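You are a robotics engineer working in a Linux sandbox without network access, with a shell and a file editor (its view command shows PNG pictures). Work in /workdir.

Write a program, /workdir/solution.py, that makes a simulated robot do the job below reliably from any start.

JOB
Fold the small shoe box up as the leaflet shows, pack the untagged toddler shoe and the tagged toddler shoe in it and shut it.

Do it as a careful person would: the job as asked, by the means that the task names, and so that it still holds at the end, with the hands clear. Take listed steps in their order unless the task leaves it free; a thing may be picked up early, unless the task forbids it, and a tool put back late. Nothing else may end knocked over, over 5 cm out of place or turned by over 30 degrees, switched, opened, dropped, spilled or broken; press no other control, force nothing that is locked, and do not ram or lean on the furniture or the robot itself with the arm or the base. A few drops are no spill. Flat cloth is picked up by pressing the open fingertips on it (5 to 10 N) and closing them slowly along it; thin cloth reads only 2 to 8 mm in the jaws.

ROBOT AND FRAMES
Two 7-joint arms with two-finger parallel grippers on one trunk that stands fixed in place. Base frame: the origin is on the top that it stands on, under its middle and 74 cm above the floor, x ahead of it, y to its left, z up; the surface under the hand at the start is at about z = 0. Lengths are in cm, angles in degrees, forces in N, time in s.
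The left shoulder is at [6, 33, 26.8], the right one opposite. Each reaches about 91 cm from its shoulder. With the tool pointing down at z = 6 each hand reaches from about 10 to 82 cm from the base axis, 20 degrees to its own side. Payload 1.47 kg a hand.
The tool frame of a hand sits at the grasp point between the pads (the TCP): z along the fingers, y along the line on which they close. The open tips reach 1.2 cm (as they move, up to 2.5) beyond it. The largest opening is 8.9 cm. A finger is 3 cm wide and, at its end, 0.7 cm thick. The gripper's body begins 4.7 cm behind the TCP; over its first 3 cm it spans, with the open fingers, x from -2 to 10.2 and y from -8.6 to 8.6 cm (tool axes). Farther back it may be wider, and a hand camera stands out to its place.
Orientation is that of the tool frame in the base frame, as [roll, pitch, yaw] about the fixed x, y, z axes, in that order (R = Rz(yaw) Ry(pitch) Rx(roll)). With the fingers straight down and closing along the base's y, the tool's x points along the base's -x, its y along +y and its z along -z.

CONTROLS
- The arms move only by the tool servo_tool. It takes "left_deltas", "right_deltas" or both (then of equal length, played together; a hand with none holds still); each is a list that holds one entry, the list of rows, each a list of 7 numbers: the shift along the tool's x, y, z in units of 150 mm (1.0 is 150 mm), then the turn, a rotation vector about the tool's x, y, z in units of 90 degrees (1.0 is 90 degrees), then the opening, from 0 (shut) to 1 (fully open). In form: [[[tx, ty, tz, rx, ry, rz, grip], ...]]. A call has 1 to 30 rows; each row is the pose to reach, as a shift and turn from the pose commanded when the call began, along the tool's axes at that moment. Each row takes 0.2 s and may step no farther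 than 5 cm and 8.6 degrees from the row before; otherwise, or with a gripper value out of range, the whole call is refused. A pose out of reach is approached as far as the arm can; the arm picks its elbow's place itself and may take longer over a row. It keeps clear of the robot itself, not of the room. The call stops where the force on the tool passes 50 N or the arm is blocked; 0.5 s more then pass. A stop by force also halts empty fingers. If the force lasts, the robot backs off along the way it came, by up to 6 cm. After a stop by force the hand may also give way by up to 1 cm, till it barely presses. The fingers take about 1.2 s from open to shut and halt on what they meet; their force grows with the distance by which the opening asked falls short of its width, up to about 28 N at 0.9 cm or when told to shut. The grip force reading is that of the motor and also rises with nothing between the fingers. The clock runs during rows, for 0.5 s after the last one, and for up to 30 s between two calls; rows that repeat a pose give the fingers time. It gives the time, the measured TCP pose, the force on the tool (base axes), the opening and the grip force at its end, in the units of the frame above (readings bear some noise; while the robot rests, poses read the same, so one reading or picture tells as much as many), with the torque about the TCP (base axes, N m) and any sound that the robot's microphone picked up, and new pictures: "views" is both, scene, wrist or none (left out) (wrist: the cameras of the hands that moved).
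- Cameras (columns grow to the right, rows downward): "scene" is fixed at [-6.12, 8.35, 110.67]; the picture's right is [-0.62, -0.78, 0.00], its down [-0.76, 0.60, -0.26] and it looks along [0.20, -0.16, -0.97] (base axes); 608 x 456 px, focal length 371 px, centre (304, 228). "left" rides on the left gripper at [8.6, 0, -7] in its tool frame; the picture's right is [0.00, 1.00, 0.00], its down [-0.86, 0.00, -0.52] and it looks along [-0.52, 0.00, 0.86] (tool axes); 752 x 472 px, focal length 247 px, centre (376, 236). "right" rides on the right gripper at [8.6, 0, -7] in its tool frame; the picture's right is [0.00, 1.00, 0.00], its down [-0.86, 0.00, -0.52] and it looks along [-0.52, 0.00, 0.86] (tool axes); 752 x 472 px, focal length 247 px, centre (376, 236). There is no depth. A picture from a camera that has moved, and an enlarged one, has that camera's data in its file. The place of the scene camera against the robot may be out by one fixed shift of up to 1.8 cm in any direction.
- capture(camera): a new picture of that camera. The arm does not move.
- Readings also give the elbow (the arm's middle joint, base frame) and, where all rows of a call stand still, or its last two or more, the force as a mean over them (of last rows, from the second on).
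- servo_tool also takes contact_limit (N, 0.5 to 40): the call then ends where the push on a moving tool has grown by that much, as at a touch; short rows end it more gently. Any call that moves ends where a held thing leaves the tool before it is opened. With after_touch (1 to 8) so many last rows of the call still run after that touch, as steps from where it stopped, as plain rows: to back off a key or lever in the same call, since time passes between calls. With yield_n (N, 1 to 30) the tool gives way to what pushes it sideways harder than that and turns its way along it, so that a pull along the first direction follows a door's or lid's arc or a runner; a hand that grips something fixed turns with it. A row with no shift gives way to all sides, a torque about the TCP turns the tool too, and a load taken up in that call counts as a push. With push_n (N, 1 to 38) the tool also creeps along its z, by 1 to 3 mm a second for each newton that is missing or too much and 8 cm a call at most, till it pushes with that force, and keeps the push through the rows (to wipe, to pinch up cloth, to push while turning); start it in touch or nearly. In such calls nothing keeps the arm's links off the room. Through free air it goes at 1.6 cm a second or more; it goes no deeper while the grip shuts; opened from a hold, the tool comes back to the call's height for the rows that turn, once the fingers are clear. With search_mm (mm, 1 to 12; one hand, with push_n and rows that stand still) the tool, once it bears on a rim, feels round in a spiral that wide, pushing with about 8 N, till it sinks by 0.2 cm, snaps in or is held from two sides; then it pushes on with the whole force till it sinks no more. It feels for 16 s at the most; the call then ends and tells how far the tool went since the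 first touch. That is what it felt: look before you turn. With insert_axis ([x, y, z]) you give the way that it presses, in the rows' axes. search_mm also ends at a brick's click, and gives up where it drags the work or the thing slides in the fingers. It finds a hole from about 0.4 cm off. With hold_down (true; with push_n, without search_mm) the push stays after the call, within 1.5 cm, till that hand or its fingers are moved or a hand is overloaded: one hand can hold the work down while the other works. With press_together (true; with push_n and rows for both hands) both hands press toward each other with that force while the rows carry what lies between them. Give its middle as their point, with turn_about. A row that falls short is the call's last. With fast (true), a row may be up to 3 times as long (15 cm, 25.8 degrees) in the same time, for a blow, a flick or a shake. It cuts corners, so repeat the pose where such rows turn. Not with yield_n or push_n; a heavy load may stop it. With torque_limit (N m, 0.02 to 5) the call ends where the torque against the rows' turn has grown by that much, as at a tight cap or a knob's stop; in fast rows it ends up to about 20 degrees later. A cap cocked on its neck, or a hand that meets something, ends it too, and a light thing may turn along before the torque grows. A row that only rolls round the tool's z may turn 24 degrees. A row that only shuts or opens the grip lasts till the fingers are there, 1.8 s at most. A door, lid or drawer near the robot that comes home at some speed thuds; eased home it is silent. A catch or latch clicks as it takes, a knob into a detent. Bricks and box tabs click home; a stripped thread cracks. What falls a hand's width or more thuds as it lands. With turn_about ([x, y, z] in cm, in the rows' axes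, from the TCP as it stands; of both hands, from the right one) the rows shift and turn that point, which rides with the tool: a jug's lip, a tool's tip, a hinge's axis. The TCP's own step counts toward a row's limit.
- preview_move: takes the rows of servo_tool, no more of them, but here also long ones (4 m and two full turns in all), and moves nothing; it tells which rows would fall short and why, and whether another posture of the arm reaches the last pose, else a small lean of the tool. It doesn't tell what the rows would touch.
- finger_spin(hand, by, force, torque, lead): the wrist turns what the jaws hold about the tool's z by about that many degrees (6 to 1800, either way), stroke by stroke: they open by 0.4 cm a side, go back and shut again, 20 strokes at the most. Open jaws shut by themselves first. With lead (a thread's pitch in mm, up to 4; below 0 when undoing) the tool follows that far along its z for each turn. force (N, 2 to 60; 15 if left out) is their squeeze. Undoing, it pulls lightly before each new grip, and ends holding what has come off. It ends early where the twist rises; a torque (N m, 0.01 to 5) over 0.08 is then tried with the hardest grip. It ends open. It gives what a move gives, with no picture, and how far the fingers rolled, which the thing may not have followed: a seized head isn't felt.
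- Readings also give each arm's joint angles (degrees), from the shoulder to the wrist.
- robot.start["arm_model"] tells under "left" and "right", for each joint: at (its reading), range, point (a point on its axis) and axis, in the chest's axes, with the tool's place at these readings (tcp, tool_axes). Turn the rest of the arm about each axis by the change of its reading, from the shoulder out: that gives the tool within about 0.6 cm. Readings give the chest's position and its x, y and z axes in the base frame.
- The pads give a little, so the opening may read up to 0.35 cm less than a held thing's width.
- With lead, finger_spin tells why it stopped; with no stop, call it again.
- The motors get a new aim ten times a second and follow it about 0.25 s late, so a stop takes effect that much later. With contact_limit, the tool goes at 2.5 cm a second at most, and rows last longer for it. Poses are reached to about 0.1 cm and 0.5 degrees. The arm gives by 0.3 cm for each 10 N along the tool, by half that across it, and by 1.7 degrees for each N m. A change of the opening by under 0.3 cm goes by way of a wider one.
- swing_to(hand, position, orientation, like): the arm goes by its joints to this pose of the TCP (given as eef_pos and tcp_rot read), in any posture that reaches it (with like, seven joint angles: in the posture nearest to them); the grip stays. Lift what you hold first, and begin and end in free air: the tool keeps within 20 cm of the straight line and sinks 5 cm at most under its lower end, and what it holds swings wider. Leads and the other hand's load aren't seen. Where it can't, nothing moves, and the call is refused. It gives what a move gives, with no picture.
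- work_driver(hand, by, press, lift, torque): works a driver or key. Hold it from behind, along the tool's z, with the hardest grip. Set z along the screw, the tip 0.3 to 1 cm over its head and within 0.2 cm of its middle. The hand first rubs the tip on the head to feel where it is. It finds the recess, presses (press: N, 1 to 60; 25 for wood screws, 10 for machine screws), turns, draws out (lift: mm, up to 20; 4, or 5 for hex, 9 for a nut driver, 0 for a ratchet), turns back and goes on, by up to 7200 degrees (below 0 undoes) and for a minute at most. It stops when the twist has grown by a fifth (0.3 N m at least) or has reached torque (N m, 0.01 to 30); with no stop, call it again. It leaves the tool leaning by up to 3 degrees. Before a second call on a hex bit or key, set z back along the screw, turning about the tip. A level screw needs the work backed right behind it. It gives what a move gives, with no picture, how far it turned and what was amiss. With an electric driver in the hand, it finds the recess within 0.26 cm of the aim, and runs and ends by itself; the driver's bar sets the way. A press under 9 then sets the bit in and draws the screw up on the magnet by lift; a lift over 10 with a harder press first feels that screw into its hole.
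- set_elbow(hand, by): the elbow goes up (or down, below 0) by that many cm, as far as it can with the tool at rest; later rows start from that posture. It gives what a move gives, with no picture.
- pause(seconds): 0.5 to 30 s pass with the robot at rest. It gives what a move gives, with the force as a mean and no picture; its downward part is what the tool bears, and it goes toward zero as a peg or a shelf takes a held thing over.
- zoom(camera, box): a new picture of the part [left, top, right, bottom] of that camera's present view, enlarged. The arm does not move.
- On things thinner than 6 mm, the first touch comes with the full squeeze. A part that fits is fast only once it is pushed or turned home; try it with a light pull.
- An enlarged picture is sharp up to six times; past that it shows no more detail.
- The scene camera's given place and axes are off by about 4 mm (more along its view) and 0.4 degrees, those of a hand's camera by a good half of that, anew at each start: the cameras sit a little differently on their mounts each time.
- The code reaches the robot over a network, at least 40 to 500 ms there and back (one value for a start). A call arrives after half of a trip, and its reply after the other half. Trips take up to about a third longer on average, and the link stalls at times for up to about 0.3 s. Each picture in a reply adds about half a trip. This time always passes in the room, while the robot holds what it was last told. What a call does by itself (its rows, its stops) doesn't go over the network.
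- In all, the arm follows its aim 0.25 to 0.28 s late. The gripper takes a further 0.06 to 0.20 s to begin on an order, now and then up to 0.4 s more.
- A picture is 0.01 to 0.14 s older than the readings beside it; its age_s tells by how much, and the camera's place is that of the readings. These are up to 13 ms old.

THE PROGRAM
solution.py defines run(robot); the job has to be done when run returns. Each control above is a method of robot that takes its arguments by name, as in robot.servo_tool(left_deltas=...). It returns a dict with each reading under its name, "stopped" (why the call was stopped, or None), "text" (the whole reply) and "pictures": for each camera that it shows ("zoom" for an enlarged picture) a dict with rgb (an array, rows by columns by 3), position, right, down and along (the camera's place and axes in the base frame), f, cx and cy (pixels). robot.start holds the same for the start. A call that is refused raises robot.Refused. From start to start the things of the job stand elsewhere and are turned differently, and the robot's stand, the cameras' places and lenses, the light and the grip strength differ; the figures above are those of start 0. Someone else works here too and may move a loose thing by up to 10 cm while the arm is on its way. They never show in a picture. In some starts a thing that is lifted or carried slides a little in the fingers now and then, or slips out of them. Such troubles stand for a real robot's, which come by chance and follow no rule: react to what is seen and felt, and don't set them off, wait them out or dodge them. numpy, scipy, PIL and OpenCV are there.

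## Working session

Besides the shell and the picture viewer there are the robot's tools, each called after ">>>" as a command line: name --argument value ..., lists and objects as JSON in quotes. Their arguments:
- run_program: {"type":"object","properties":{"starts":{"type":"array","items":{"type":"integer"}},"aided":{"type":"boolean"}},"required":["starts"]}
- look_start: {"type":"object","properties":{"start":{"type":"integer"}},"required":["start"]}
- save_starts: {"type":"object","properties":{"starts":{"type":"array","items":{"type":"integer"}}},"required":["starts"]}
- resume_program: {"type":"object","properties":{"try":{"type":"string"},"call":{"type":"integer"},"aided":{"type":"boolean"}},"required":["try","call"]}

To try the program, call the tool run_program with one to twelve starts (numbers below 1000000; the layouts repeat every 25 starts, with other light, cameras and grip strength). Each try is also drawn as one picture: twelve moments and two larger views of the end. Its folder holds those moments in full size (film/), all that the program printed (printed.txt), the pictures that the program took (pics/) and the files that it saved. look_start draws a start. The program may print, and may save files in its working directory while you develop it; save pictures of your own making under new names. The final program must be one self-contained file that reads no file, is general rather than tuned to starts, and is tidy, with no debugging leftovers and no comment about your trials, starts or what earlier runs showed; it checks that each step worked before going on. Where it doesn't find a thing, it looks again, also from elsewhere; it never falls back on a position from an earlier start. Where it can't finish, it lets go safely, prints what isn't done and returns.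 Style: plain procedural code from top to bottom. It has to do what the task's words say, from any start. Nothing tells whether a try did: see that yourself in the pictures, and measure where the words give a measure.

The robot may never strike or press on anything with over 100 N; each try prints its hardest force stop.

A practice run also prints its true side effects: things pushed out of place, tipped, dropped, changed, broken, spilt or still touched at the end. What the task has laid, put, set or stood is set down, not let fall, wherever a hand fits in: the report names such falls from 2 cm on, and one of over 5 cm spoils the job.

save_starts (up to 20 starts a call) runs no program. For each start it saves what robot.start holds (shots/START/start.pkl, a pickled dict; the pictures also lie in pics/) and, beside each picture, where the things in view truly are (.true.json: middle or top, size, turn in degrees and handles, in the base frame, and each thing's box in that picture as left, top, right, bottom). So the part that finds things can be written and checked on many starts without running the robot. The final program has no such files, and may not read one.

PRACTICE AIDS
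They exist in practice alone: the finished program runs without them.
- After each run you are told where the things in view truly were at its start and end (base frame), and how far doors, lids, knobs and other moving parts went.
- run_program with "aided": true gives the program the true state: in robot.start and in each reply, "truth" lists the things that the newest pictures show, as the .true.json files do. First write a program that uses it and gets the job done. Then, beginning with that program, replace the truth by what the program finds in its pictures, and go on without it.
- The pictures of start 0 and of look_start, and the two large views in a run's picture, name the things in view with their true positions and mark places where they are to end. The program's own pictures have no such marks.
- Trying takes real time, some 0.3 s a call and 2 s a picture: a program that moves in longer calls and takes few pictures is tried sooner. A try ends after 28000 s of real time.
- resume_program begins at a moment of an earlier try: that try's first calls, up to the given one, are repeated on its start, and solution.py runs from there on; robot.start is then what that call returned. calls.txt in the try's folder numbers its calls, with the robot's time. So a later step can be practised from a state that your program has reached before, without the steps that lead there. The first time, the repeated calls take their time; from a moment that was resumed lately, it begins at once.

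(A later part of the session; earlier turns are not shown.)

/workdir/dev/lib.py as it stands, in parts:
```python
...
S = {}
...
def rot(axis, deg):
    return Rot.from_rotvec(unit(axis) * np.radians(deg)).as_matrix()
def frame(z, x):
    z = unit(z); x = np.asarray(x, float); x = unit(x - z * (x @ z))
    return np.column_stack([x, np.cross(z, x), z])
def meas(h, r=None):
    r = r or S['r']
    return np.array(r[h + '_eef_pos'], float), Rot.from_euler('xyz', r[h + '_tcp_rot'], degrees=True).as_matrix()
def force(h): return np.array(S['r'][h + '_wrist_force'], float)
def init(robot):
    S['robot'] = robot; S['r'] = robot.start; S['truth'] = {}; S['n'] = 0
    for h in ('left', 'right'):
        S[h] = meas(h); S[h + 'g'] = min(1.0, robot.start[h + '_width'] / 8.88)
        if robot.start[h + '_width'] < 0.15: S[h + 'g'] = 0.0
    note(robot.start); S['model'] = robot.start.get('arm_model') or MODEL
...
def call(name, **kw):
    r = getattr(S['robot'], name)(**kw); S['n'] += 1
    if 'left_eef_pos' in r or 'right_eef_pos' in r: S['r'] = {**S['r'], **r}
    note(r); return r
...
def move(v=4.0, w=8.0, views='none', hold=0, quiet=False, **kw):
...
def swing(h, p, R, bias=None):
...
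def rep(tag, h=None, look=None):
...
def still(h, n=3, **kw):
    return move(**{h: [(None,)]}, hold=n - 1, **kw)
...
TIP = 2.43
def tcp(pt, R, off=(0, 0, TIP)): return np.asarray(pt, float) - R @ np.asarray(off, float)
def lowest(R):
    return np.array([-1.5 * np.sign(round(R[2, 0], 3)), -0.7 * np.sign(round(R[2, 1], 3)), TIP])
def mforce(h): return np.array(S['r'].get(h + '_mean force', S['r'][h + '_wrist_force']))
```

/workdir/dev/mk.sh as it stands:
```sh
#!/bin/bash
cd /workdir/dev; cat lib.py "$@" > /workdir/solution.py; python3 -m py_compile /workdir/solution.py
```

```bash
cd /workdir
cd dev; cat >> lib.py <<'EOF'
def bf():
    T = S['truth']; c = np.array(T['small shoe box']['centre']) * [1, 1, 0]; yaw = T['small shoe box']['yaw']
    return c, rot([0, 0, 1], yaw)
def setbox(c=None, yaw=None):
    if c is None: S['c'], S['B'] = bf()
    else: S['c'], S['B'] = np.array([c[0], c[1], 0.]), rot([0, 0, 1], yaw)
def W(u, v, z): return S['c'] + S['B'] @ [u, v, z]
def D(u, v, z): return S['B'] @ np.array([u, v, z], float)
def inbox(p): return S['B'].T @ (p - S['c'])
def tipz(g): return 2.43 - 1.25 * g ** 2
def press(h, pt, R, g, n=20, hold=True):
    off = lowest(R) * [1, 0 if g else 1, 0] + [0, 0, tipz(g)]
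    move(**{h: [(tcp(pt + [0, 0, 3], R, off), R, g), (tcp(pt + [0, 0, .7], R, off), R, g)]})
    move(**{h: [(tcp(pt + [0, 0, -.6], R, off), R, g)]}, v=.15, contact_limit=3)
    still(h, 4, push_n=n, **({'hold_down': True} if hold else {}))
def up(h, dz=4): move(**{h: [(S[h][0] + [0, 0, dz],)]})
EOF
cat > e7.py <<'EOF'
def run(robot):
    init(robot); setbox()
    L=frame([0,0,-1],D(0,-1,0))
    swing('left',W(0,0,12),L); swing('right',[26,-30,20],frame([0,0,-1],[0.3,-1,0]))
    press('left',W(0,0,.17),L,1.0,12,False); rep('press','left')
    c0,B0=S['c'],S['B']; p,R=S['left']
    Q=rot([0,0,1],180)@B0.T
    move(left=[([24,11,p[2]],Q@R)],v=.6,w=2,push_n=12); rep('drag','left','scene')
    up('left'); setbox()
    press('left',W(0,-2,.17),frame(D(0,.34,-.94),D(0,-1,0)),1.0,20); rep('hold','left')
    R=frame([0,0,-1],D(0,1,0)); off=np.array([-1.5,0,TIP])
    T=lambda v,z,R=R:(tcp(W(0,v,z),R,off),R,0)
    here=lambda:inbox(meas('right')[0]+meas('right')[1]@off)
    def st(tag): rep('%s %s F%s'%(tag,here()[1:],(S['B'].T@mforce('right'))[1:]),None,'scene')
    move(right=[T(30.3,5),T(30.3,.6)],hold=2); move(right=[T(30.3,-.6)],v=.1,contact_limit=1.5); z0=here()[2]
    move(right=[T(29.5,z0-.06),T(28.9,z0-.06)],v=.15,hold=2); st('edge')
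    P=lambda c,r,a:T(c+r*np.cos(np.radians(a)),r*np.sin(np.radians(a)))
    move(right=[P(23.3,5.65,a) for a in range(5,31,5)],v=.3,hold=2); st('tuck')
    for a in (12,20,30,45,60,75):
        move(right=[P(5.7,22.5,a)],v=.5,hold=2); st('a%d'%a)
    for a in (90,105,120):
        move(right=[P(5.7,20.5,a)],v=1,hold=2); st('a%d'%a)
    move(right=[P(5.7,21,100),P(5.7,21,80),T(25,22)],v=2,hold=4); st('free')
EOF
./mk.sh e7.py
```

```text
(no output)
```

>>> run_program --starts '[1]' --aided true

```text
start 1: the program ran to its end; ended at 65 s after 37 calls; force stops 1, the hardest at 55 N; side effects: none; picture: runs/009_start1/film.png
truly, at the start (base frame, cm): small shoe box middle [24.3, 4.8, 0.1], turned 169.0 degrees; untagged toddler shoe middle [24.7, 33.3, 2.6], turned 138.0 degrees; small shoe box inside top [24.3, 4.4, 0.2], turned 169.0 degrees; tagged toddler shoe middle [25.0, -42.8, 2.6], turned -26.0 degrees; box leaflet middle [48.7, -28.1, 13.3], turned -102.0 degrees; small shoe box left lid wing middle [30.5, -14.5, 0.1], turned to 0.0 degrees (shut 90.0, open 0.0); small shoe box left back ear middle [32.9, -5.7, 0.1], turned to 0.0 degrees (shut 90.0, open 0.0); small shoe box left inner wall middle [42.1, 1.5, 0.1], turned to 0.0 degrees (shut 90.0, open 0.0); small shoe box left wall top middle [38.8, 2.1, 0.1], turned to 0.0 degrees (shut 90.0, open 0.0); small shoe box left outer wall middle [35.4, 2.7, 0.1], turned to -0.0 degrees (shut 90.0, open 0.0); small shoe box lid middle [21.0, -12.5, 0.1], turned to -0.0 degrees (shut 90.0, open 0.0); small shoe box back wall middle [22.7, -3.9, 0.1], turned to -0.0 degrees (shut 90.0, open 0.0); small shoe box left front ear middle [36.2, 11.5, 0.1], turned to -0.0 degrees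 (shut 90.0, open 0.0); small shoe box tuck flap middle [19.5, -20.9, 0.1], turned to -0.0 degrees (shut 90.0, open 0.0); small shoe box front wall middle [26.0, 13.5, 0.1], turned to 0.0 degrees (shut 90.0, open 0.0); packed blue carton middle [54.7, 41.5, 11.0], turned -92.0 degrees
truly, at the end (base frame, cm): small shoe box middle [24.7, 10.0, 0.1], turned 175.0 degrees; untagged toddler shoe middle [24.7, 33.3, 2.6], turned 138.0 degrees; small shoe box inside top [24.6, 9.6, 0.2], turned 175.0 degrees; tagged toddler shoe middle [25.0, -42.8, 2.6], turned -26.0 degrees; small shoe box front wall middle [25.5, 18.9, 0.1], turned to 0.3 degrees (shut 90.0, open 0.0); small shoe box back wall middle [23.8, 1.2, 0.1], turned to -0.0 degrees (shut 90.0, open 0.0); small shoe box right outer wall middle [13.4, 11.1, 0.1], turned to 0.0 degrees (shut 90.0, open 0.0); small shoe box left outer wall middle [35.9, 9.0, 0.1], turned to 0.0 degrees (shut 90.0, open 0.0); small shoe box right front ear middle [15.1, 19.7, 0.1], turned to 0.5 degrees (shut 90.0, open 0.0); small shoe box left front ear middle [35.8, 17.8, 0.1], turned to 0.2 degrees (shut 90.0, open 0.0); small shoe box right back ear middle [13.5, 2.3, 0.1], turned to 0.5 degrees (shut 90.0, open 0.0); small shoe box left back ear middle [34.2, 0.4, 0.1], turned to 0.0 degrees (shut 90.0, open 0.0); small shoe box right wall top middle [10.0, 11.4, 0.1], turned to 0.0 degrees (shut 90.0, open 0.0); small shoe box left wall top middle [39.3, 8.7, 0.1], turned to 0.0 degrees (shut 90.0, open 0.0); small shoe box right inner wall middle [6.6, 11.7, 0.1], turned to 0.0 degrees (shut 90.0, open 0.0); small shoe box left inner wall middle [42.7, 8.4, 0.1], turned to -0.0 degrees (shut 90.0, open 0.0)
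truly, parts that move: small shoe box left lid wing turns from 90 (shut) to 0 (open) degrees: 0 at the start, 0 to 0 on the way, 0 at the end; small shoe box left back ear turns from 90 (shut) to 0 (open) degrees: 0 at the start, 0 to 0 on the way, 0 at the end; small shoe box left inner wall turns from 90 (shut) to 0 (open) degrees: 0 at the start, 0 to 0 on the way, -0 at the end; small shoe box left wall top turns from 90 (shut) to 0 (open) degrees: 0 at the start, 0 to 0 on the way, 0 at the end; small shoe box left outer wall turns from 90 (shut) to 0 (open) degrees: -0 at the start, -0 to 0.1 on the way, 0 at the end; small shoe box lid turns from 90 (shut) to 0 (open) degrees: -0 at the start, -0 to -0 on the way, 0 at the end; small shoe box back wall turns from 90 (shut) to 0 (open) degrees: -0 at the start, -0 to -0 on the way, -0 at the end; small shoe box left front ear turns from 90 (shut) to 0 (open) degrees: -0 at the start, -0 to 0.2 on the way, 0.2 at the end
  5  16.1 press p[24.31  4.79  1.4 ] F[-3.2  3.  11.8] w8.93
  7  18.9 drag p[24.14 10.63  1.1 ] F[ 0.5 -2.7  7.4] w9.14 box[24.7, 9.7, 0.1] 175.0 t0 
  ! 8 left stopped in row 1 (left hand): the held thing left the tool; the commanded pose is now the measured one err 1.47 0.2 [23.95 10.88  3.66] [-0.3  0.2  0. ] 
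  ! 11 left stopped in row 3 (left hand): the force on the tool passed its limit at 55 N (the readings are from after the  err 0.16 0.4 [24.77 10.66  1.79] [ 0.8 -0.8  3. ] 
 11  24.5 hold p[24.77 10.66  1.79] F[ 0.8 -0.8  3. ] w8.92
 15  33.2 edge [28.93  0.02] F[0.02 0.08] box[24.7, 10.0, 0.1] 175.0 t0 
 17  36.8 tuck [28.33  2.92] F[-0.13  0.19] box[24.7, 10.0, 0.1] 175.0 t0 
 19  38.7 a12 [27.92  4.71] F[0.13 0.31] box[24.7, 10.0, 0.1] 175.0 t0 
 21  41.2 a20 [26.91  7.76] F[-0.05  0.32] box[24.7, 10.0, 0.1] 175.0 t0 
 23  43.9 a30 [25.19 11.33] F[0.3  0.37] box[24.7, 10.0, 0.1] 175.0 t0 
 25  47.4 a45 [21.65 15.9 ] F[-0.3   0.22] box[24.7, 10.0, 0.1] 175.0 t0 
 27  50.9 a60 [17.11 19.57] F[-0.18 -0.18] box[24.7, 10.0, 0.1] 175.0 t0 
 29  54.5 a75 [11.58 21.79] F[-0.14 -0.5 ] box[24.7, 10.0, 0.1] 175.0 t0 
 31  56.8 a90 [ 5.77 20.56] F[-0.16  0.04] box[24.7, 10.0, 0.1] 175.0 t0 
 33  59.1 a105 [ 0.43 19.82] F[-0.23  0.08] box[24.7, 10.0, 0.1] 175.0 t0 
  ! 34 right  err 3.41 0.2 [24.55  9.72 21.53] [ 0.2  0.8 -0.5] right hand out of reach, approached as far as the arm can: row 3 (row 3: the arm would meet the other arm; short by 0.7 cm and 0.0 degrees) | right joints allow a turn about the tool's z of: [0.0, 0.0
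 35  60.4 a120 [-1.42 19.1 ] F[-0.23  0.08] box[24.7, 10.0, 0.1] 175.0 t0 
 37  64.7 free [25.   22.11] F[ 0.5  -0.33] box[24.7, 10.0, 0.1] 175.0 t0
```

```bash
cd /workdir/dev; python3 - <<'EOF'
s=open('e7.py').read()
s=s.replace("""    press('left',W(0,0,.17),L,1.0,12,False); rep('press','left')
    c0,B0=S['c'],S['B']; p,R=S['left']
    Q=rot([0,0,1],180)@B0.T
    move(left=[([24,11,p[2]],Q@R)],v=.6,w=2,push_n=12); rep('drag','left','scene')
    up('left'); setbox()
    press('left',W(0,-2,.17),frame(D(0,.34,-.94),D(0,-1,0)),1.0,20); rep('hold','left')
""","""    move(left=[(None,None,0)],right=[(None,None,0)])
    press('left',W(0,6,.17),L,0,8,False); rep('press','left')
    p,R=S['left']
    move(left=[(p+[0,6,0],R)],v=.6,w=2,push_n=8); rep('drag','left','scene')
    up('left'); T=S['truth']; d=np.array(T['tuck flap']['centre'])-T['small shoe box']['centre']
    setbox(T['small shoe box']['centre'],np.degrees(np.arctan2(d[1],d[0]))-90)
    press('left',W(0,-4,.17),frame(D(0,.5,-.866),D(0,-1,0)),0,20); rep('hold','left')
""").replace("(90,105,120)","(90,100)").replace("P(5.7,21,100),","")
open('e7.py','w').write(s)
EOF
./mk.sh e7.py
```

```text
(no output)
```

>>> run_program --starts '[1]' --aided true

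```text
start 1: the program crashed; ended at 22 s after 9 calls; force stops 0; side effects: none; picture: runs/010_start1/film.png
truly, at the start (base frame, cm): small shoe box middle [24.3, 4.8, 0.1], turned 169.0 degrees; untagged toddler shoe middle [24.7, 33.3, 2.6], turned 138.0 degrees; small shoe box inside top [24.3, 4.4, 0.2], turned 169.0 degrees; tagged toddler shoe middle [25.0, -42.8, 2.6], turned -26.0 degrees; box leaflet middle [48.7, -28.1, 13.3], turned -102.0 degrees; small shoe box left lid wing middle [30.5, -14.5, 0.1], turned to 0.0 degrees (shut 90.0, open 0.0); small shoe box left back ear middle [32.9, -5.7, 0.1], turned to 0.0 degrees (shut 90.0, open 0.0); small shoe box left inner wall middle [42.1, 1.5, 0.1], turned to 0.0 degrees (shut 90.0, open 0.0); small shoe box left wall top middle [38.8, 2.1, 0.1], turned to 0.0 degrees (shut 90.0, open 0.0); small shoe box left outer wall middle [35.4, 2.7, 0.1], turned to -0.0 degrees (shut 90.0, open 0.0); small shoe box lid middle [21.0, -12.5, 0.1], turned to -0.0 degrees (shut 90.0, open 0.0); small shoe box back wall middle [22.7, -3.9, 0.1], turned to -0.0 degrees (shut 90.0, open 0.0); small shoe box left front ear middle [36.2, 11.5, 0.1], turned to -0.0 degrees (shut 90.0, open 0.0); small shoe box tuck flap middle [19.5, -20.9, 0.1], turned to -0.0 degrees (shut 90.0, open 0.0); small shoe box front wall middle [26.0, 13.5, 0.1], turned to 0.0 degrees (shut 90.0, open 0.0); packed blue carton middle [54.7, 41.5, 11.0], turned -92.0 degrees
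truly, at the end (base frame, cm): small shoe box middle [24.6, 7.6, 0.1], turned 169.0 degrees; untagged toddler shoe middle [24.7, 33.3, 2.6], turned 138.0 degrees; small shoe box inside top [24.5, 7.2, 0.2], turned 169.0 degrees; tagged toddler shoe middle [25.0, -42.8, 2.6], turned -26.0 degrees; small shoe box back wall middle [22.9, -1.1, 0.1], turned to 0.0 degrees (shut 90.0, open 0.0); small shoe box right outer wall middle [13.5, 9.7, 0.1], turned to -0.0 degrees (shut 90.0, open 0.0); small shoe box right back ear middle [12.8, 1.0, 0.1], turned to 0.0 degrees (shut 90.0, open 0.0); small shoe box front wall middle [26.3, 16.3, 0.1], turned to 0.1 degrees (shut 90.0, open 0.0); small shoe box left outer wall middle [35.7, 5.5, 0.1], turned to 0.0 degrees (shut 90.0, open 0.0); small shoe box left back ear middle [33.2, -2.9, 0.1], turned to 0.0 degrees (shut 90.0, open 0.0); small shoe box right wall top middle [10.1, 10.4, 0.1], turned to 0.0 degrees (shut 90.0, open 0.0); small shoe box right front ear middle [16.1, 18.1, 0.1], turned to 0.0 degrees (shut 90.0, open 0.0); small shoe box lid middle [21.3, -9.8, 0.1], turned to -0.0 degrees (shut 90.0, open 0.0); small shoe box left wall top middle [39.1, 4.9, 0.1], turned to 0.0 degrees (shut 90.0, open 0.0); small shoe box left front ear middle [36.4, 14.3, 0.1], turned to 0.0 degrees (shut 90.0, open 0.0); small shoe box right lid wing middle [11.8, -8.1, 0.1], turned to 0.0 degrees (shut 90.0, open 0.0)
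truly, parts that move: small shoe box left lid wing turns from 90 (shut) to 0 (open) degrees: 0 at the start, 0 to 0 on the way, 0 at the end; small shoe box left back ear turns from 90 (shut) to 0 (open) degrees: 0 at the start, 0 to 0 on the way, 0 at the end; small shoe box left inner wall turns from 90 (shut) to 0 (open) degrees: 0 at the start, 0 to 0 on the way, 0 at the end; small shoe box left wall top turns from 90 (shut) to 0 (open) degrees: 0 at the start, 0 to 0 on the way, 0 at the end; small shoe box left outer wall turns from 90 (shut) to 0 (open) degrees: -0 at the start, -0 to -0 on the way, 0 at the end; small shoe box lid turns from 90 (shut) to 0 (open) degrees: -0 at the start, -0 to -0 on the way, -0 at the end; small shoe box back wall turns from 90 (shut) to 0 (open) degrees: -0 at the start, -0 to -0 on the way, 0 at the end; small shoe box left front ear turns from 90 (shut) to 0 (open) degrees: -0 at the start, -0 to -0 on the way, 0 at the end
  6  18.9 press p[23.1  -1.14  2.63] F[1.  2.5 6.6] w0.00
  8  21.4 drag p[23.08  4.54  2.61] F[ 0.7 -3.   7.4] w0.00 box[24.6, 7.6, 0.1] 169.0 t0 
Traceback (most recent call last):
  File "solution.py", line 152, in run
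    up('left'); T=S['truth']; d=np.array(T['tuck flap']['centre'])-T['small shoe box']['centre']
                                         ~^^^^^^^^^^^^^
KeyError: 'tuck flap'
```

```bash
cd /workdir/dev; cat > e8.py <<'EOF'
def run(robot):
    init(robot); setbox()
    L=frame([0,0,-1],[0,1,0])
    move(left=[(None,None,0)],right=[(None,None,0)])
    swing('left',W(0,0,12),L)
    sg=1
    for tag,R,n,v,pn in (('flat',L,8,.6,1),('flat',L,8,.2,1),('flat',L,20,.6,1),('flat',L,20,.2,1),('flat',L,8,.6,0),('flat',L,20,.6,0),('flat',L,3,.4,1),
                      ('tilty',rot([0,1,0],15)@L,10,.6,1),('tiltx',rot([1,0,0],15)@L,10,.6,1),('tilty',rot([0,1,0],15)@L,10,.6,1)):
        setbox(); press('left',W(0,0,.17),R,0,n,False)
        p=S['left'][0]; c0=S['c']
        if pn: move(left=[(p+[0,5*sg,0],R)],v=v,push_n=n)
        else: move(left=[(p+[0,5*sg,-n/33],R)],v=v)
        F=force('left'); q=meas('left')[0]; up('left',2); call('capture',camera='left'); c,B=bf()
        print(tag,n,v,pn,'tool',(q-p)[:2],'box',(c-c0)[:2],S['truth']['small shoe box']['yaw'],F); sg=-sg
EOF
./mk.sh e8.py
```

```text
(no output)
```

>>> run_program --starts '[1]' --aided true

```text
start 1: the program ran to its end; ended at 86 s after 62 calls; force stops 3, the hardest at 50 N; side effects: none; picture: runs/011_start1/film.png
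truly, at the start (base frame, cm): small shoe box middle [24.3, 4.8, 0.1], turned 169.0 degrees; untagged toddler shoe middle [24.7, 33.3, 2.6], turned 138.0 degrees; small shoe box inside top [24.3, 4.4, 0.2], turned 169.0 degrees; tagged toddler shoe middle [25.0, -42.8, 2.6], turned -26.0 degrees; box leaflet middle [48.7, -28.1, 13.3], turned -102.0 degrees; small shoe box left lid wing middle [30.5, -14.5, 0.1], turned to 0.0 degrees (shut 90.0, open 0.0); small shoe box left back ear middle [32.9, -5.7, 0.1], turned to 0.0 degrees (shut 90.0, open 0.0); small shoe box left inner wall middle [42.1, 1.5, 0.1], turned to 0.0 degrees (shut 90.0, open 0.0); small shoe box left wall top middle [38.8, 2.1, 0.1], turned to 0.0 degrees (shut 90.0, open 0.0); small shoe box left outer wall middle [35.4, 2.7, 0.1], turned to -0.0 degrees (shut 90.0, open 0.0); small shoe box lid middle [21.0, -12.5, 0.1], turned to -0.0 degrees (shut 90.0, open 0.0); small shoe box back wall middle [22.7, -3.9, 0.1], turned to -0.0 degrees (shut 90.0, open 0.0); small shoe box left front ear middle [36.2, 11.5, 0.1], turned to -0.0 degrees (shut 90.0, open 0.0); small shoe box tuck flap middle [19.5, -20.9, 0.1], turned to -0.0 degrees (shut 90.0, open 0.0); small shoe box front wall middle [26.0, 13.5, 0.1], turned to 0.0 degrees (shut 90.0, open 0.0); packed blue carton middle [54.7, 41.5, 11.0], turned -92.0 degrees
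truly, at the end (base frame, cm): small shoe box middle [25.9, 5.4, 0.1], turned 169.0 degrees; untagged toddler shoe middle [24.7, 33.3, 2.6], turned 138.0 degrees; small shoe box inside top [25.9, 5.0, 0.2], turned 169.0 degrees; tagged toddler shoe middle [25.0, -42.8, 2.6], turned -26.0 degrees; small shoe box back wall middle [24.2, -3.4, 0.1], turned to 0.0 degrees (shut 90.0, open 0.0); small shoe box front wall middle [27.7, 14.0, 0.1], turned to 0.2 degrees (shut 90.0, open 0.0); small shoe box left outer wall middle [37.0, 3.1, 0.1], turned to 0.0 degrees (shut 90.0, open 0.0); small shoe box right outer wall middle [14.9, 7.6, 0.1], turned to 0.0 degrees (shut 90.0, open 0.0); small shoe box left back ear middle [34.4, -5.3, 0.1], turned to 0.2 degrees (shut 90.0, open 0.0); small shoe box right back ear middle [14.0, -1.2, 0.1], turned to 0.0 degrees (shut 90.0, open 0.0); small shoe box left wall top middle [40.4, 2.4, 0.1], turned to 0.0 degrees (shut 90.0, open 0.0); small shoe box left front ear middle [37.8, 11.9, 0.1], turned to 0.0 degrees (shut 90.0, open 0.0); small shoe box right front ear middle [17.5, 16.0, 0.1], turned to 0.0 degrees (shut 90.0, open 0.0); small shoe box right wall top middle [11.5, 8.3, 0.1], turned to 0.0 degrees (shut 90.0, open 0.0); small shoe box lid middle [22.4, -12.0, 0.1], turned to -0.0 degrees (shut 90.0, open 0.0); small shoe box left inner wall middle [43.7, 1.8, 0.1], turned to 0.0 degrees (shut 90.0, open 0.0)
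truly, parts that move: small shoe box left lid wing turns from 90 (shut) to 0 (open) degrees: 0 at the start, 0 to 0 on the way, 0 at the end; small shoe box left back ear turns from 90 (shut) to 0 (open) degrees: 0 at the start, 0 to 0.2 on the way, 0.2 at the end; small shoe box left inner wall turns from 90 (shut) to 0 (open) degrees: 0 at the start, 0 to 0 on the way, 0 at the end; small shoe box left wall top turns from 90 (shut) to 0 (open) degrees: 0 at the start, 0 to 0 on the way, 0 at the end; small shoe box left outer wall turns from 90 (shut) to 0 (open) degrees: -0 at the start, -0 to 0.1 on the way, 0 at the end; small shoe box lid turns from 90 (shut) to 0 (open) degrees: -0 at the start, -0 to -0 on the way, -0 at the end; small shoe box back wall turns from 90 (shut) to 0 (open) degrees: -0 at the start, -0 to -0 on the way, 0 at the end; small shoe box left front ear turns from 90 (shut) to 0 (open) degrees: -0 at the start, -0 to -0 on the way, 0 at the end
flat 8 0.6 1 tool [0.07 4.74] box [0.3 2.5] 169.0 [-1.3 -3.4  8.7]
flat 8 0.2 1 tool [-0.06 -4.95] box [ 0.2 -2.5] 169.0 [-1.   3.6  7.7]
  ! 18 left stopped in row 8 (left hand): the force on the tool passed its limit at 50 N (the readings are from after the  err 2.57 0.7 [25.12  7.23  2.67] [0.4 0.4 0.1] 
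flat 20 0.6 1 tool [0.31 2.45] box [0.4 1.4] 169.0 [0.4 0.4 0.1]
  ! 24 left stopped in row 3 (left hand): the force on the tool passed its limit at 50 N (the readings are from after the  err 4.91 0.3 [25.28  6.08  2.64] [ 0.9 -0.5  0.7] 
flat 20 0.2 1 tool [ 0.03 -0.09] box [0. 0.] 169.0 [ 0.9 -0.5  0.7]
flat 8 0.6 0 tool [0.2  4.63] box [0.4 2.4] 170.0 [-1.6 -4.8  9.9]
  ! 36 left stopped in row 3 (left hand): the force on the tool passed its limit at 50 N (the readings are from after the  err 4.23 0.4 [25.81  7.79  2.65] [-0.3  0.1  1.7] 
flat 20 0.6 0 tool [ 0.17 -0.83] box [ 0.2 -0.5] 170.0 [-0.3  0.1  1.7]
flat 3 0.4 1 tool [-0.06  5.05] box [0.2 1.1] 170.0 [ 0.4 -0.2 -0.8]
tilty 10 0.6 1 tool [-0.08 -4.92] box [-0.1 -3. ] 169.0 [0.2 3.9 8.6]
tiltx 10 0.6 1 tool [0.12 5.  ] box [0.3 2.4] 169.0 [-1.4 -3.6  6.6]
tilty 10 0.6 1 tool [-0.07 -4.91] box [-0.3 -3.2] 169.0 [0.  1.6 1.9]
```

```bash
cd /workdir/dev; cat > e8.py <<'EOF'
def run(robot):
    init(robot); setbox()
    L=frame([0,0,-1],[0,1,0])
    move(left=[(None,None,0)],right=[(None,None,0)])
    swing('right',[30,-35,25],frame([0,0,-1],[1,0,0]))
    swing('left',W(0,0,12),L)
    sg=1
    for tag,u,v,n,d in (('lid',0,15,10,(0,4)),('back',0,9,10,(0,-4)),('front',0,-9,10,(0,4)),('outer',-11,0,10,(0,-4)),('inner',-18,0,10,(0,4)),('base',4,3,10,(0,-4)),('base',0,0,10,(-4,0)),('lid',0,15,10,(4,0)),('lid',0,15,22,(0,3)),('back',0,9,22,(0,-3)),('outer',-11,0,22,(0,3))):
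        setbox(); press('left',W(u,v,.17),L,0,n,False)
        Fs=[]
        for k in range(3): still('left',1); Fs.append(force('left')[2])
        p=S['left'][0]; c0=S['c']
        move(left=[(p+[*d,0],L)],v=.5,push_n=n)
        F=force('left'); q=meas('left')[0]; up('left',3); call('capture',camera='left'); c,B=bf()
        print(tag,n,'z',p[2],np.array(Fs),'tool',(q-p)[:2],'box',(c-c0)[:2],S['truth']['small shoe box']['yaw'],F)
EOF
./mk.sh e8.py
```

```text
(no output)
```

>>> run_program --starts '[1]' --aided true

```text
start 1: the program ran to its end; ended at 120 s after 102 calls; force stops 1, the hardest at 50 N; side effects: none; picture: runs/012_start1/film.png
truly, at the start (base frame, cm): small shoe box middle [24.3, 4.8, 0.1], turned 169.0 degrees; untagged toddler shoe middle [24.7, 33.3, 2.6], turned 138.0 degrees; small shoe box inside top [24.3, 4.4, 0.2], turned 169.0 degrees; tagged toddler shoe middle [25.0, -42.8, 2.6], turned -26.0 degrees; box leaflet middle [48.7, -28.1, 13.3], turned -102.0 degrees; small shoe box left lid wing middle [30.5, -14.5, 0.1], turned to 0.0 degrees (shut 90.0, open 0.0); small shoe box left back ear middle [32.9, -5.7, 0.1], turned to 0.0 degrees (shut 90.0, open 0.0); small shoe box left inner wall middle [42.1, 1.5, 0.1], turned to 0.0 degrees (shut 90.0, open 0.0); small shoe box left wall top middle [38.8, 2.1, 0.1], turned to 0.0 degrees (shut 90.0, open 0.0); small shoe box left outer wall middle [35.4, 2.7, 0.1], turned to -0.0 degrees (shut 90.0, open 0.0); small shoe box lid middle [21.0, -12.5, 0.1], turned to -0.0 degrees (shut 90.0, open 0.0); small shoe box back wall middle [22.7, -3.9, 0.1], turned to -0.0 degrees (shut 90.0, open 0.0); small shoe box left front ear middle [36.2, 11.5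, 0.1], turned to -0.0 degrees (shut 90.0, open 0.0); small shoe box tuck flap middle [19.5, -20.9, 0.1], turned to -0.0 degrees (shut 90.0, open 0.0); small shoe box front wall middle [26.0, 13.5, 0.1], turned to 0.0 degrees (shut 90.0, open 0.0); packed blue carton middle [54.7, 41.5, 11.0], turned -92.0 degrees
truly, at the end (base frame, cm): small shoe box middle [27.1, 5.7, 0.1], turned 178.0 degrees; untagged toddler shoe middle [24.7, 33.3, 2.6], turned 138.0 degrees; small shoe box inside top [27.1, 5.3, 0.2], turned 178.0 degrees; tagged toddler shoe middle [25.0, -42.8, 2.6], turned -26.0 degrees; small shoe box left outer wall middle [38.4, 5.3, 0.1], turned to -0.0 degrees (shut 90.0, open 0.0); small shoe box left wall top middle [41.8, 5.2, 0.1], turned to 1.0 degrees (shut 90.0, open 0.0); small shoe box left inner wall middle [45.2, 5.1, 0.2], turned to 0.1 degrees (shut 90.0, open 0.0); small shoe box left front ear middle [37.7, 14.1, 0.1], turned to 0.2 degrees (shut 90.0, open 0.0); small shoe box left back ear middle [37.1, -3.4, 0.1], turned to 0.4 degrees (shut 90.0, open 0.0); small shoe box front wall middle [27.4, 14.6, 0.1], turned to 0.1 degrees (shut 90.0, open 0.0); small shoe box back wall middle [26.8, -3.2, 0.1], turned to -0.0 degrees (shut 90.0, open 0.0); small shoe box left lid wing middle [36.1, -12.4, 0.1], turned to 0.7 degrees (shut 90.0, open 0.0); small shoe box lid middle [26.5, -12.0, 0.1], turned to -0.0 degrees (shut 90.0, open 0.0); small shoe box right outer wall middle [15.8, 6.1, 0.1], turned to -0.0 degrees (shut 90.0, open 0.0); small shoe box right front ear middle [17.0, 14.8, 0.1], turned to 0.0 degrees (shut 90.0, open 0.0); small shoe box right back ear middle [16.4, -2.7, 0.1], turned to 0.3 degrees (shut 90.0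, open 0.0)
truly, parts that move: small shoe box left lid wing turns from 90 (shut) to 0 (open) degrees: 0 at the start, 0 to 0.7 on the way, 0.7 at the end; small shoe box left back ear turns from 90 (shut) to 0 (open) degrees: 0 at the start, 0 to 0.4 on the way, 0.4 at the end; small shoe box left inner wall turns from 90 (shut) to 0 (open) degrees: 0 at the start, -0.1 to 0.2 on the way, 0.1 at the end; small shoe box left wall top turns from 90 (shut) to 0 (open) degrees: 0 at the start, -0.2 to 1 on the way, 1 at the end; small shoe box left outer wall turns from 90 (shut) to 0 (open) degrees: -0 at the start, -0 to -0 on the way, -0 at the end; small shoe box lid turns from 90 (shut) to 0 (open) degrees: -0 at the start, -0 to 0.1 on the way, -0 at the end; small shoe box back wall turns from 90 (shut) to 0 (open) degrees: -0 at the start, -0.1 to -0 on the way, -0 at the end; small shoe box left front ear turns from 90 (shut) to 0 (open) degrees: -0 at the start, -0 to 0.2 on the way, 0.2 at the end
  ! 11 left  err 0.90 1.0 [21.32 -5.94  4.86] [0.1 0.4 0. ] left joints allow a turn about the tool's z of: [360.0, -20.0]
lid 10 z 2.62 [8.1 7.7 8.9] tool [0.05 3.54] box [0.3 3. ] 168.0 [-0.3 -3.6 10.2]
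back 10 z 2.62 [10.6 10.3 10.4] tool [ 0.06 -3.99] box [ 0.3 -3.9] 167.0 [ 0.3  4.4 10.2]
front 10 z 2.61 [ 8.5  9.6 10.1] tool [0.16 3.73] box [0.5 2.6] 168.0 [-1.2 -4.   9.5]
outer 10 z 2.62 [9.8 9.7 9.5] tool [ 0.12 -3.87] box [ 0.  -4.3] 171.0 [ 0.1  4.7 10.3]
inner 10 z 2.62 [ 8.8 10.2  9.6] tool [0.12 3.52] box [0.1 2. ] 174.0 [-0.2 -4.1 10.2]
base 10 z 2.61 [10.1 10.6 11. ] tool [-0.02 -3.9 ] box [ 0.  -2.6] 176.0 [1.4 4.3 9.7]
base 10 z 2.63 [10.2 10.9  9.1] tool [-3.82 -0.15] box [-2.1 -0.3] 177.0 [4.5 1.1 9.2]
lid 10 z 2.61 [10.8 10.8  9.6] tool [ 3.81 -0.25] box [ 3.3 -0.3] 178.0 [-3.1 -1.2  9.1]
  ! 82 left  err 0.93 1.0 [ 26.61 -11.81   2.59] [ 0.3 -6.2 22.5] left joints allow a turn about the tool's z of: [360.0, -60.0]
  ! 83 left  err 2.05 1.5 [ 26.36 -10.61   3.95] [ 0.2  0.2 -0.8] left joints allow a turn about the tool's z of: [360.0, -60.0]
lid 22 z 2.59 [22.1 21.7 21.8] tool [0.09 2.07] box [0.1 2.3] 178.0 [ 0.3 -6.2 22.5]
  ! 91 left stopped in row 3 (left hand): the force on the tool passed its limit at 50 N (the readings are from after the  err 2.80 0.5 [26.62 -6.17  2.62] [-1.3  0.9  2.2] 
back 22 z 2.6 [21.2 21.7 20.9] tool [ 0.02 -0.2 ] box [ 0.2 -0.4] 178.0 [-1.3  0.9  2.2]
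  ! 100 left  err 0.97 1.4 [38.57  4.6   2.61] [ 0.3 -8.  21.9] left joints allow a turn about the tool's z of: [350.0, -90.0] | stops so far: 1, the hardest at 50 N
  ! 101 left  err 1.68 1.5 [38.12  5.46  4.24] [0.7 0.1 0.1] left joints allow a turn about the tool's z of: [350.0, -50.0] | stops so far: 1, the hardest at 50 N
outer 22 z 2.58 [23.  22.2 22.7] tool [0.43 2.13] box [0.1 2.8] 178.0 [ 0.3 -8.  21.9]
```

```bash
cd /workdir
cd dev; python3 - <<'EOF'
s=open('lib.py').read()
s=s.replace("def up(h, dz=4): move(**{h: [(S[h][0] + [0, 0, dz],)]})","""def up(h, dz=4):
    move(**{h: [(S[h][0] + [0, 0, dz],)]}, hold=2, quiet=True); S[h] = meas(h)
def truebox(cam):
    S['truth'] = {}
    for c in cam.split(): call('capture', camera=c)
    T = S['truth']; c = np.array(T['small shoe box']['centre'], float); num = 0
    for k, q in (('tuck flap', 23.27j), ('lid', 12.17j), ('back wall', 5.7j), ('front wall', -5.7j), ('left outer wall', -8.05), ('right outer wall', 8.05), ('left wall top', -14.45), ('right wall top', 14.45)):
        if k in T and abs(T[k]['pivot'][2]) < .25: d = T[k]['pivot'] - c; num += complex(d[0], d[1]) * np.conj(q)
    setbox(c, np.degrees(np.angle(num)) if num else T['small shoe box']['yaw'])""")
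open('lib.py','w').write(s)
s=open('e7.py').read()
a=s.index("    press('left',W(0,6"); b=s.index("    R=frame([0,0,-1],D(0,1,0))")
s=s[:a]+"""    press('left',W(0,9,.17),L,0,9,False); rep('press','left')
    p,R=S['left']
    move(left=[(p+[0,6,0],R)],v=.5,w=2,push_n=9)
    up('left',10); truebox('left scene')
    press('left',W(0,-4,.17),frame(D(0,.5,-.866),D(0,-1,0)),0,14); rep('hold','left')
"""+s[b:]
open('e7.py','w').write(s)
EOF
./mk.sh e7.py
```

```text
(no output)
```

>>> run_program --starts '[1]' --aided true

```text
start 1: the program crashed; ended at 36 s after 17 calls; force stops 0; side effects: baby box is still touched; picture: runs/013_start1/film.png
truly, at the start (base frame, cm): small shoe box middle [24.3, 4.8, 0.1], turned 169.0 degrees; untagged toddler shoe middle [24.7, 33.3, 2.6], turned 138.0 degrees; small shoe box inside top [24.3, 4.4, 0.2], turned 169.0 degrees; tagged toddler shoe middle [25.0, -42.8, 2.6], turned -26.0 degrees; box leaflet middle [48.7, -28.1, 13.3], turned -102.0 degrees; small shoe box left lid wing middle [30.5, -14.5, 0.1], turned to 0.0 degrees (shut 90.0, open 0.0); small shoe box left back ear middle [32.9, -5.7, 0.1], turned to 0.0 degrees (shut 90.0, open 0.0); small shoe box left inner wall middle [42.1, 1.5, 0.1], turned to 0.0 degrees (shut 90.0, open 0.0); small shoe box left wall top middle [38.8, 2.1, 0.1], turned to 0.0 degrees (shut 90.0, open 0.0); small shoe box left outer wall middle [35.4, 2.7, 0.1], turned to -0.0 degrees (shut 90.0, open 0.0); small shoe box lid middle [21.0, -12.5, 0.1], turned to -0.0 degrees (shut 90.0, open 0.0); small shoe box back wall middle [22.7, -3.9, 0.1], turned to -0.0 degrees (shut 90.0, open 0.0); small shoe box left front ear middle [36.2, 11.5, 0.1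], turned to -0.0 degrees (shut 90.0, open 0.0); small shoe box tuck flap middle [19.5, -20.9, 0.1], turned to -0.0 degrees (shut 90.0, open 0.0); small shoe box front wall middle [26.0, 13.5, 0.1], turned to 0.0 degrees (shut 90.0, open 0.0); packed blue carton middle [54.7, 41.5, 11.0], turned -92.0 degrees
truly, at the end (base frame, cm): small shoe box middle [25.0, 9.6, 0.1], turned 167.0 degrees; untagged toddler shoe middle [24.7, 33.3, 2.6], turned 138.0 degrees; small shoe box inside top [24.9, 9.2, 0.2], turned 167.0 degrees; tagged toddler shoe middle [25.0, -42.8, 2.6], turned -26.0 degrees; small shoe box front wall middle [26.9, 18.2, 0.1], turned to 0.1 degrees (shut 90.0, open 0.0); small shoe box tuck flap middle [19.1, -15.9, 0.1], turned to -0.0 degrees (shut 90.0, open 0.0); small shoe box right front ear middle [16.8, 20.4, 0.1], turned to 0.0 degrees (shut 90.0, open 0.0); small shoe box left front ear middle [37.0, 15.8, 0.1], turned to 0.0 degrees (shut 90.0, open 0.0); small shoe box right outer wall middle [13.9, 12.1, 0.1], turned to 0.0 degrees (shut 90.0, open 0.0); small shoe box left outer wall middle [36.0, 7.0, 0.1], turned to 0.0 degrees (shut 90.0, open 0.0); small shoe box back wall middle [23.0, 0.9, 0.1], turned to -0.0 degrees (shut 90.0, open 0.0); small shoe box right wall top middle [10.6, 12.8, 0.1], turned to 0.0 degrees (shut 90.0, open 0.0); small shoe box left wall top middle [39.3, 6.3, 0.1], turned to 0.0 degrees (shut 90.0, open 0.0); small shoe box right back ear middle [12.9, 3.3, 0.1], turned to 0.1 degrees (shut 90.0, open 0.0); small shoe box lid middle [21.0, -7.7, 0.1], turned to 0.0 degrees (shut 90.0, open 0.0); small shoe box left back ear middle [33.1, -1.3, 0.1], turned to 0.1 degrees (shut 90.0, open 0.0)
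truly, parts that move: small shoe box left lid wing turns from 90 (shut) to 0 (open) degrees: 0 at the start, 0 to 0.2 on the way, 0.2 at the end; small shoe box left back ear turns from 90 (shut) to 0 (open) degrees: 0 at the start, 0 to 0.1 on the way, 0.1 at the end; small shoe box left inner wall turns from 90 (shut) to 0 (open) degrees: 0 at the start, 0 to 0 on the way, 0 at the end; small shoe box left wall top turns from 90 (shut) to 0 (open) degrees: 0 at the start, 0 to 0 on the way, 0 at the end; small shoe box left outer wall turns from 90 (shut) to 0 (open) degrees: -0 at the start, -0 to -0 on the way, 0 at the end; small shoe box lid turns from 90 (shut) to 0 (open) degrees: -0 at the start, -0 to -0 on the way, 0 at the end; small shoe box back wall turns from 90 (shut) to 0 (open) degrees: -0 at the start, -0 to -0 on the way, -0 at the end; small shoe box left front ear turns from 90 (shut) to 0 (open) degrees: -0 at the start, -0 to -0 on the way, 0 at the end
  6  18.8 press p[22.51 -4.11  2.61] F[-1.   2.4  8.1] w0.00
 13  28.6 hold p[25.65 13.83  3.04] F[-0.6  1.4  6.5] w0.00
  ! 14 right  err 6.20 4.1 [ 18.65 -22.1    9.03] [ 0.  -0.2  0.4] right hand out of reach, approached as far as the arm can: row 5 (row 5: joint 4, 7 at its end (1 is at the shoulder); short by 2.4 cm and 4.0 degrees) | right joints allow a turn about the tool's z o
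  ! 15 right  err 2.57 1.2 [ 18.68 -21.97   8.62] [-0.3 -0.3 -0.1] right hand out of reach, approached as far as the arm can: row 8 (row 8: joint 4, 7 at its end (1 is at the shoulder); short by 0.4 cm and 0.0 degrees) | right joints allow a turn about the tool's z o
  ! 16 right  err 5.56 2.9 [ 18.69 -21.98   8.62] [-0.6 -0.2  1.2] right hand out of reach, approached as far as the arm can: row 1 (row 1: joint 4, 7 at its end (1 is at the shoulder); short by 2.7 cm and 1.0 degrees) | right joints allow a turn about the tool's z o
Traceback (most recent call last):
  File "solution.py", line 166, in run
    move(right=[T(30.3,5),T(30.3,.6)],hold=2); move(right=[T(30.3,-.6)],v=.1,contact_limit=1.5); z0=here()[2]
                                               ~~~~^^^^^^^^^^^^^^^^^^^^^^^^^^^^^^^^^^^^^^^^^^^^
  File "solution.py", line 51, in move
    r = call('servo_tool', views=views if i + 30 >= N else 'none', **{h + '_deltas': [rows_of(h, seq[h][i:i + 30])] for h in paths}, **kw)
  File "solution.py", line 26, in call
    r = getattr(S['robot'], name)(**kw); S['n'] += 1
Refused: row 1 steps farther than a row can; nothing moved
```

```bash
cd /workdir/dev; cat >> lib.py <<'EOF'
def drag2(pl, pr, c1, yaw1, n=9):
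    yaw0 = np.degrees(np.arctan2(S['B'][1, 0], S['B'][0, 0])); dy = (yaw1 - yaw0 + 180) % 360 - 180
    c0 = S['c']; c1 = np.array([c1[0], c1[1], 0.]); P = {'left': pl, 'right': pr}
    at = lambda h, t, z: c0 + (c1 - c0) * t + rot([0, 0, 1], yaw0 + dy * t) @ [*P[h], 0] + [0, 0, z]
    move(**{h: [(at(h, 0, 8), None, 0), (at(h, 0, 3.3), None, 0)] for h in P}, hold=1)
    move(**{h: [(at(h, 0, 2.6),)] for h in P}, v=.2)
    move(**{h: [(None,)] for h in P}, hold=4, push_n=n)
    z = {h: S[h][0][2] for h in P}; R = {h: S[h][1] for h in P}
    move(**{h: [(at(h, t, z[h]), rot([0, 0, 1], dy * t) @ R[h]) for t in np.linspace(0, 1, 6)[1:]] for h in P}, v=.5, push_n=n)
    move(**{h: [(S[h][0] + [0, 0, 12],)] for h in P}, hold=2, quiet=True)
    for h in P: S[h] = meas(h)
EOF
python3 - <<'EOF'
s=open('lib.py').read()
s=s.replace("still(h, 4, push_n=n,","still(h, 8, push_n=n,")
open('lib.py','w').write(s)
s=open('e7.py').read()
a=s.index("    press('left',W(0,9"); b=s.index("    press('left',W(0,-4")
s=s[:a]+"""    for k in range(2):
        drag2((0,-8.5),(-3,15),(24,11),180); truebox('left right'); print(S['c'],S['B'][:2,0])
"""+s[b:]
s=s.replace("L=frame([0,0,-1],D(0,-1,0))","L=frame([0,0,-1],[.7,.7,0])").replace("swing('right',[26,-30,20],frame([0,0,-1],[0.3,-1,0]))","swing('right',[26,-20,14],frame([0,0,-1],[.7,-.7,0]))")
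s=s.replace("    R=frame([0,0,-1],D(0,1,0)); off","    R=frame([0,0,-1],D(0,1,0)); off")
open('e7.py','w').write(s)
EOF
./mk.sh e7.py
```

```text
(no output)
```

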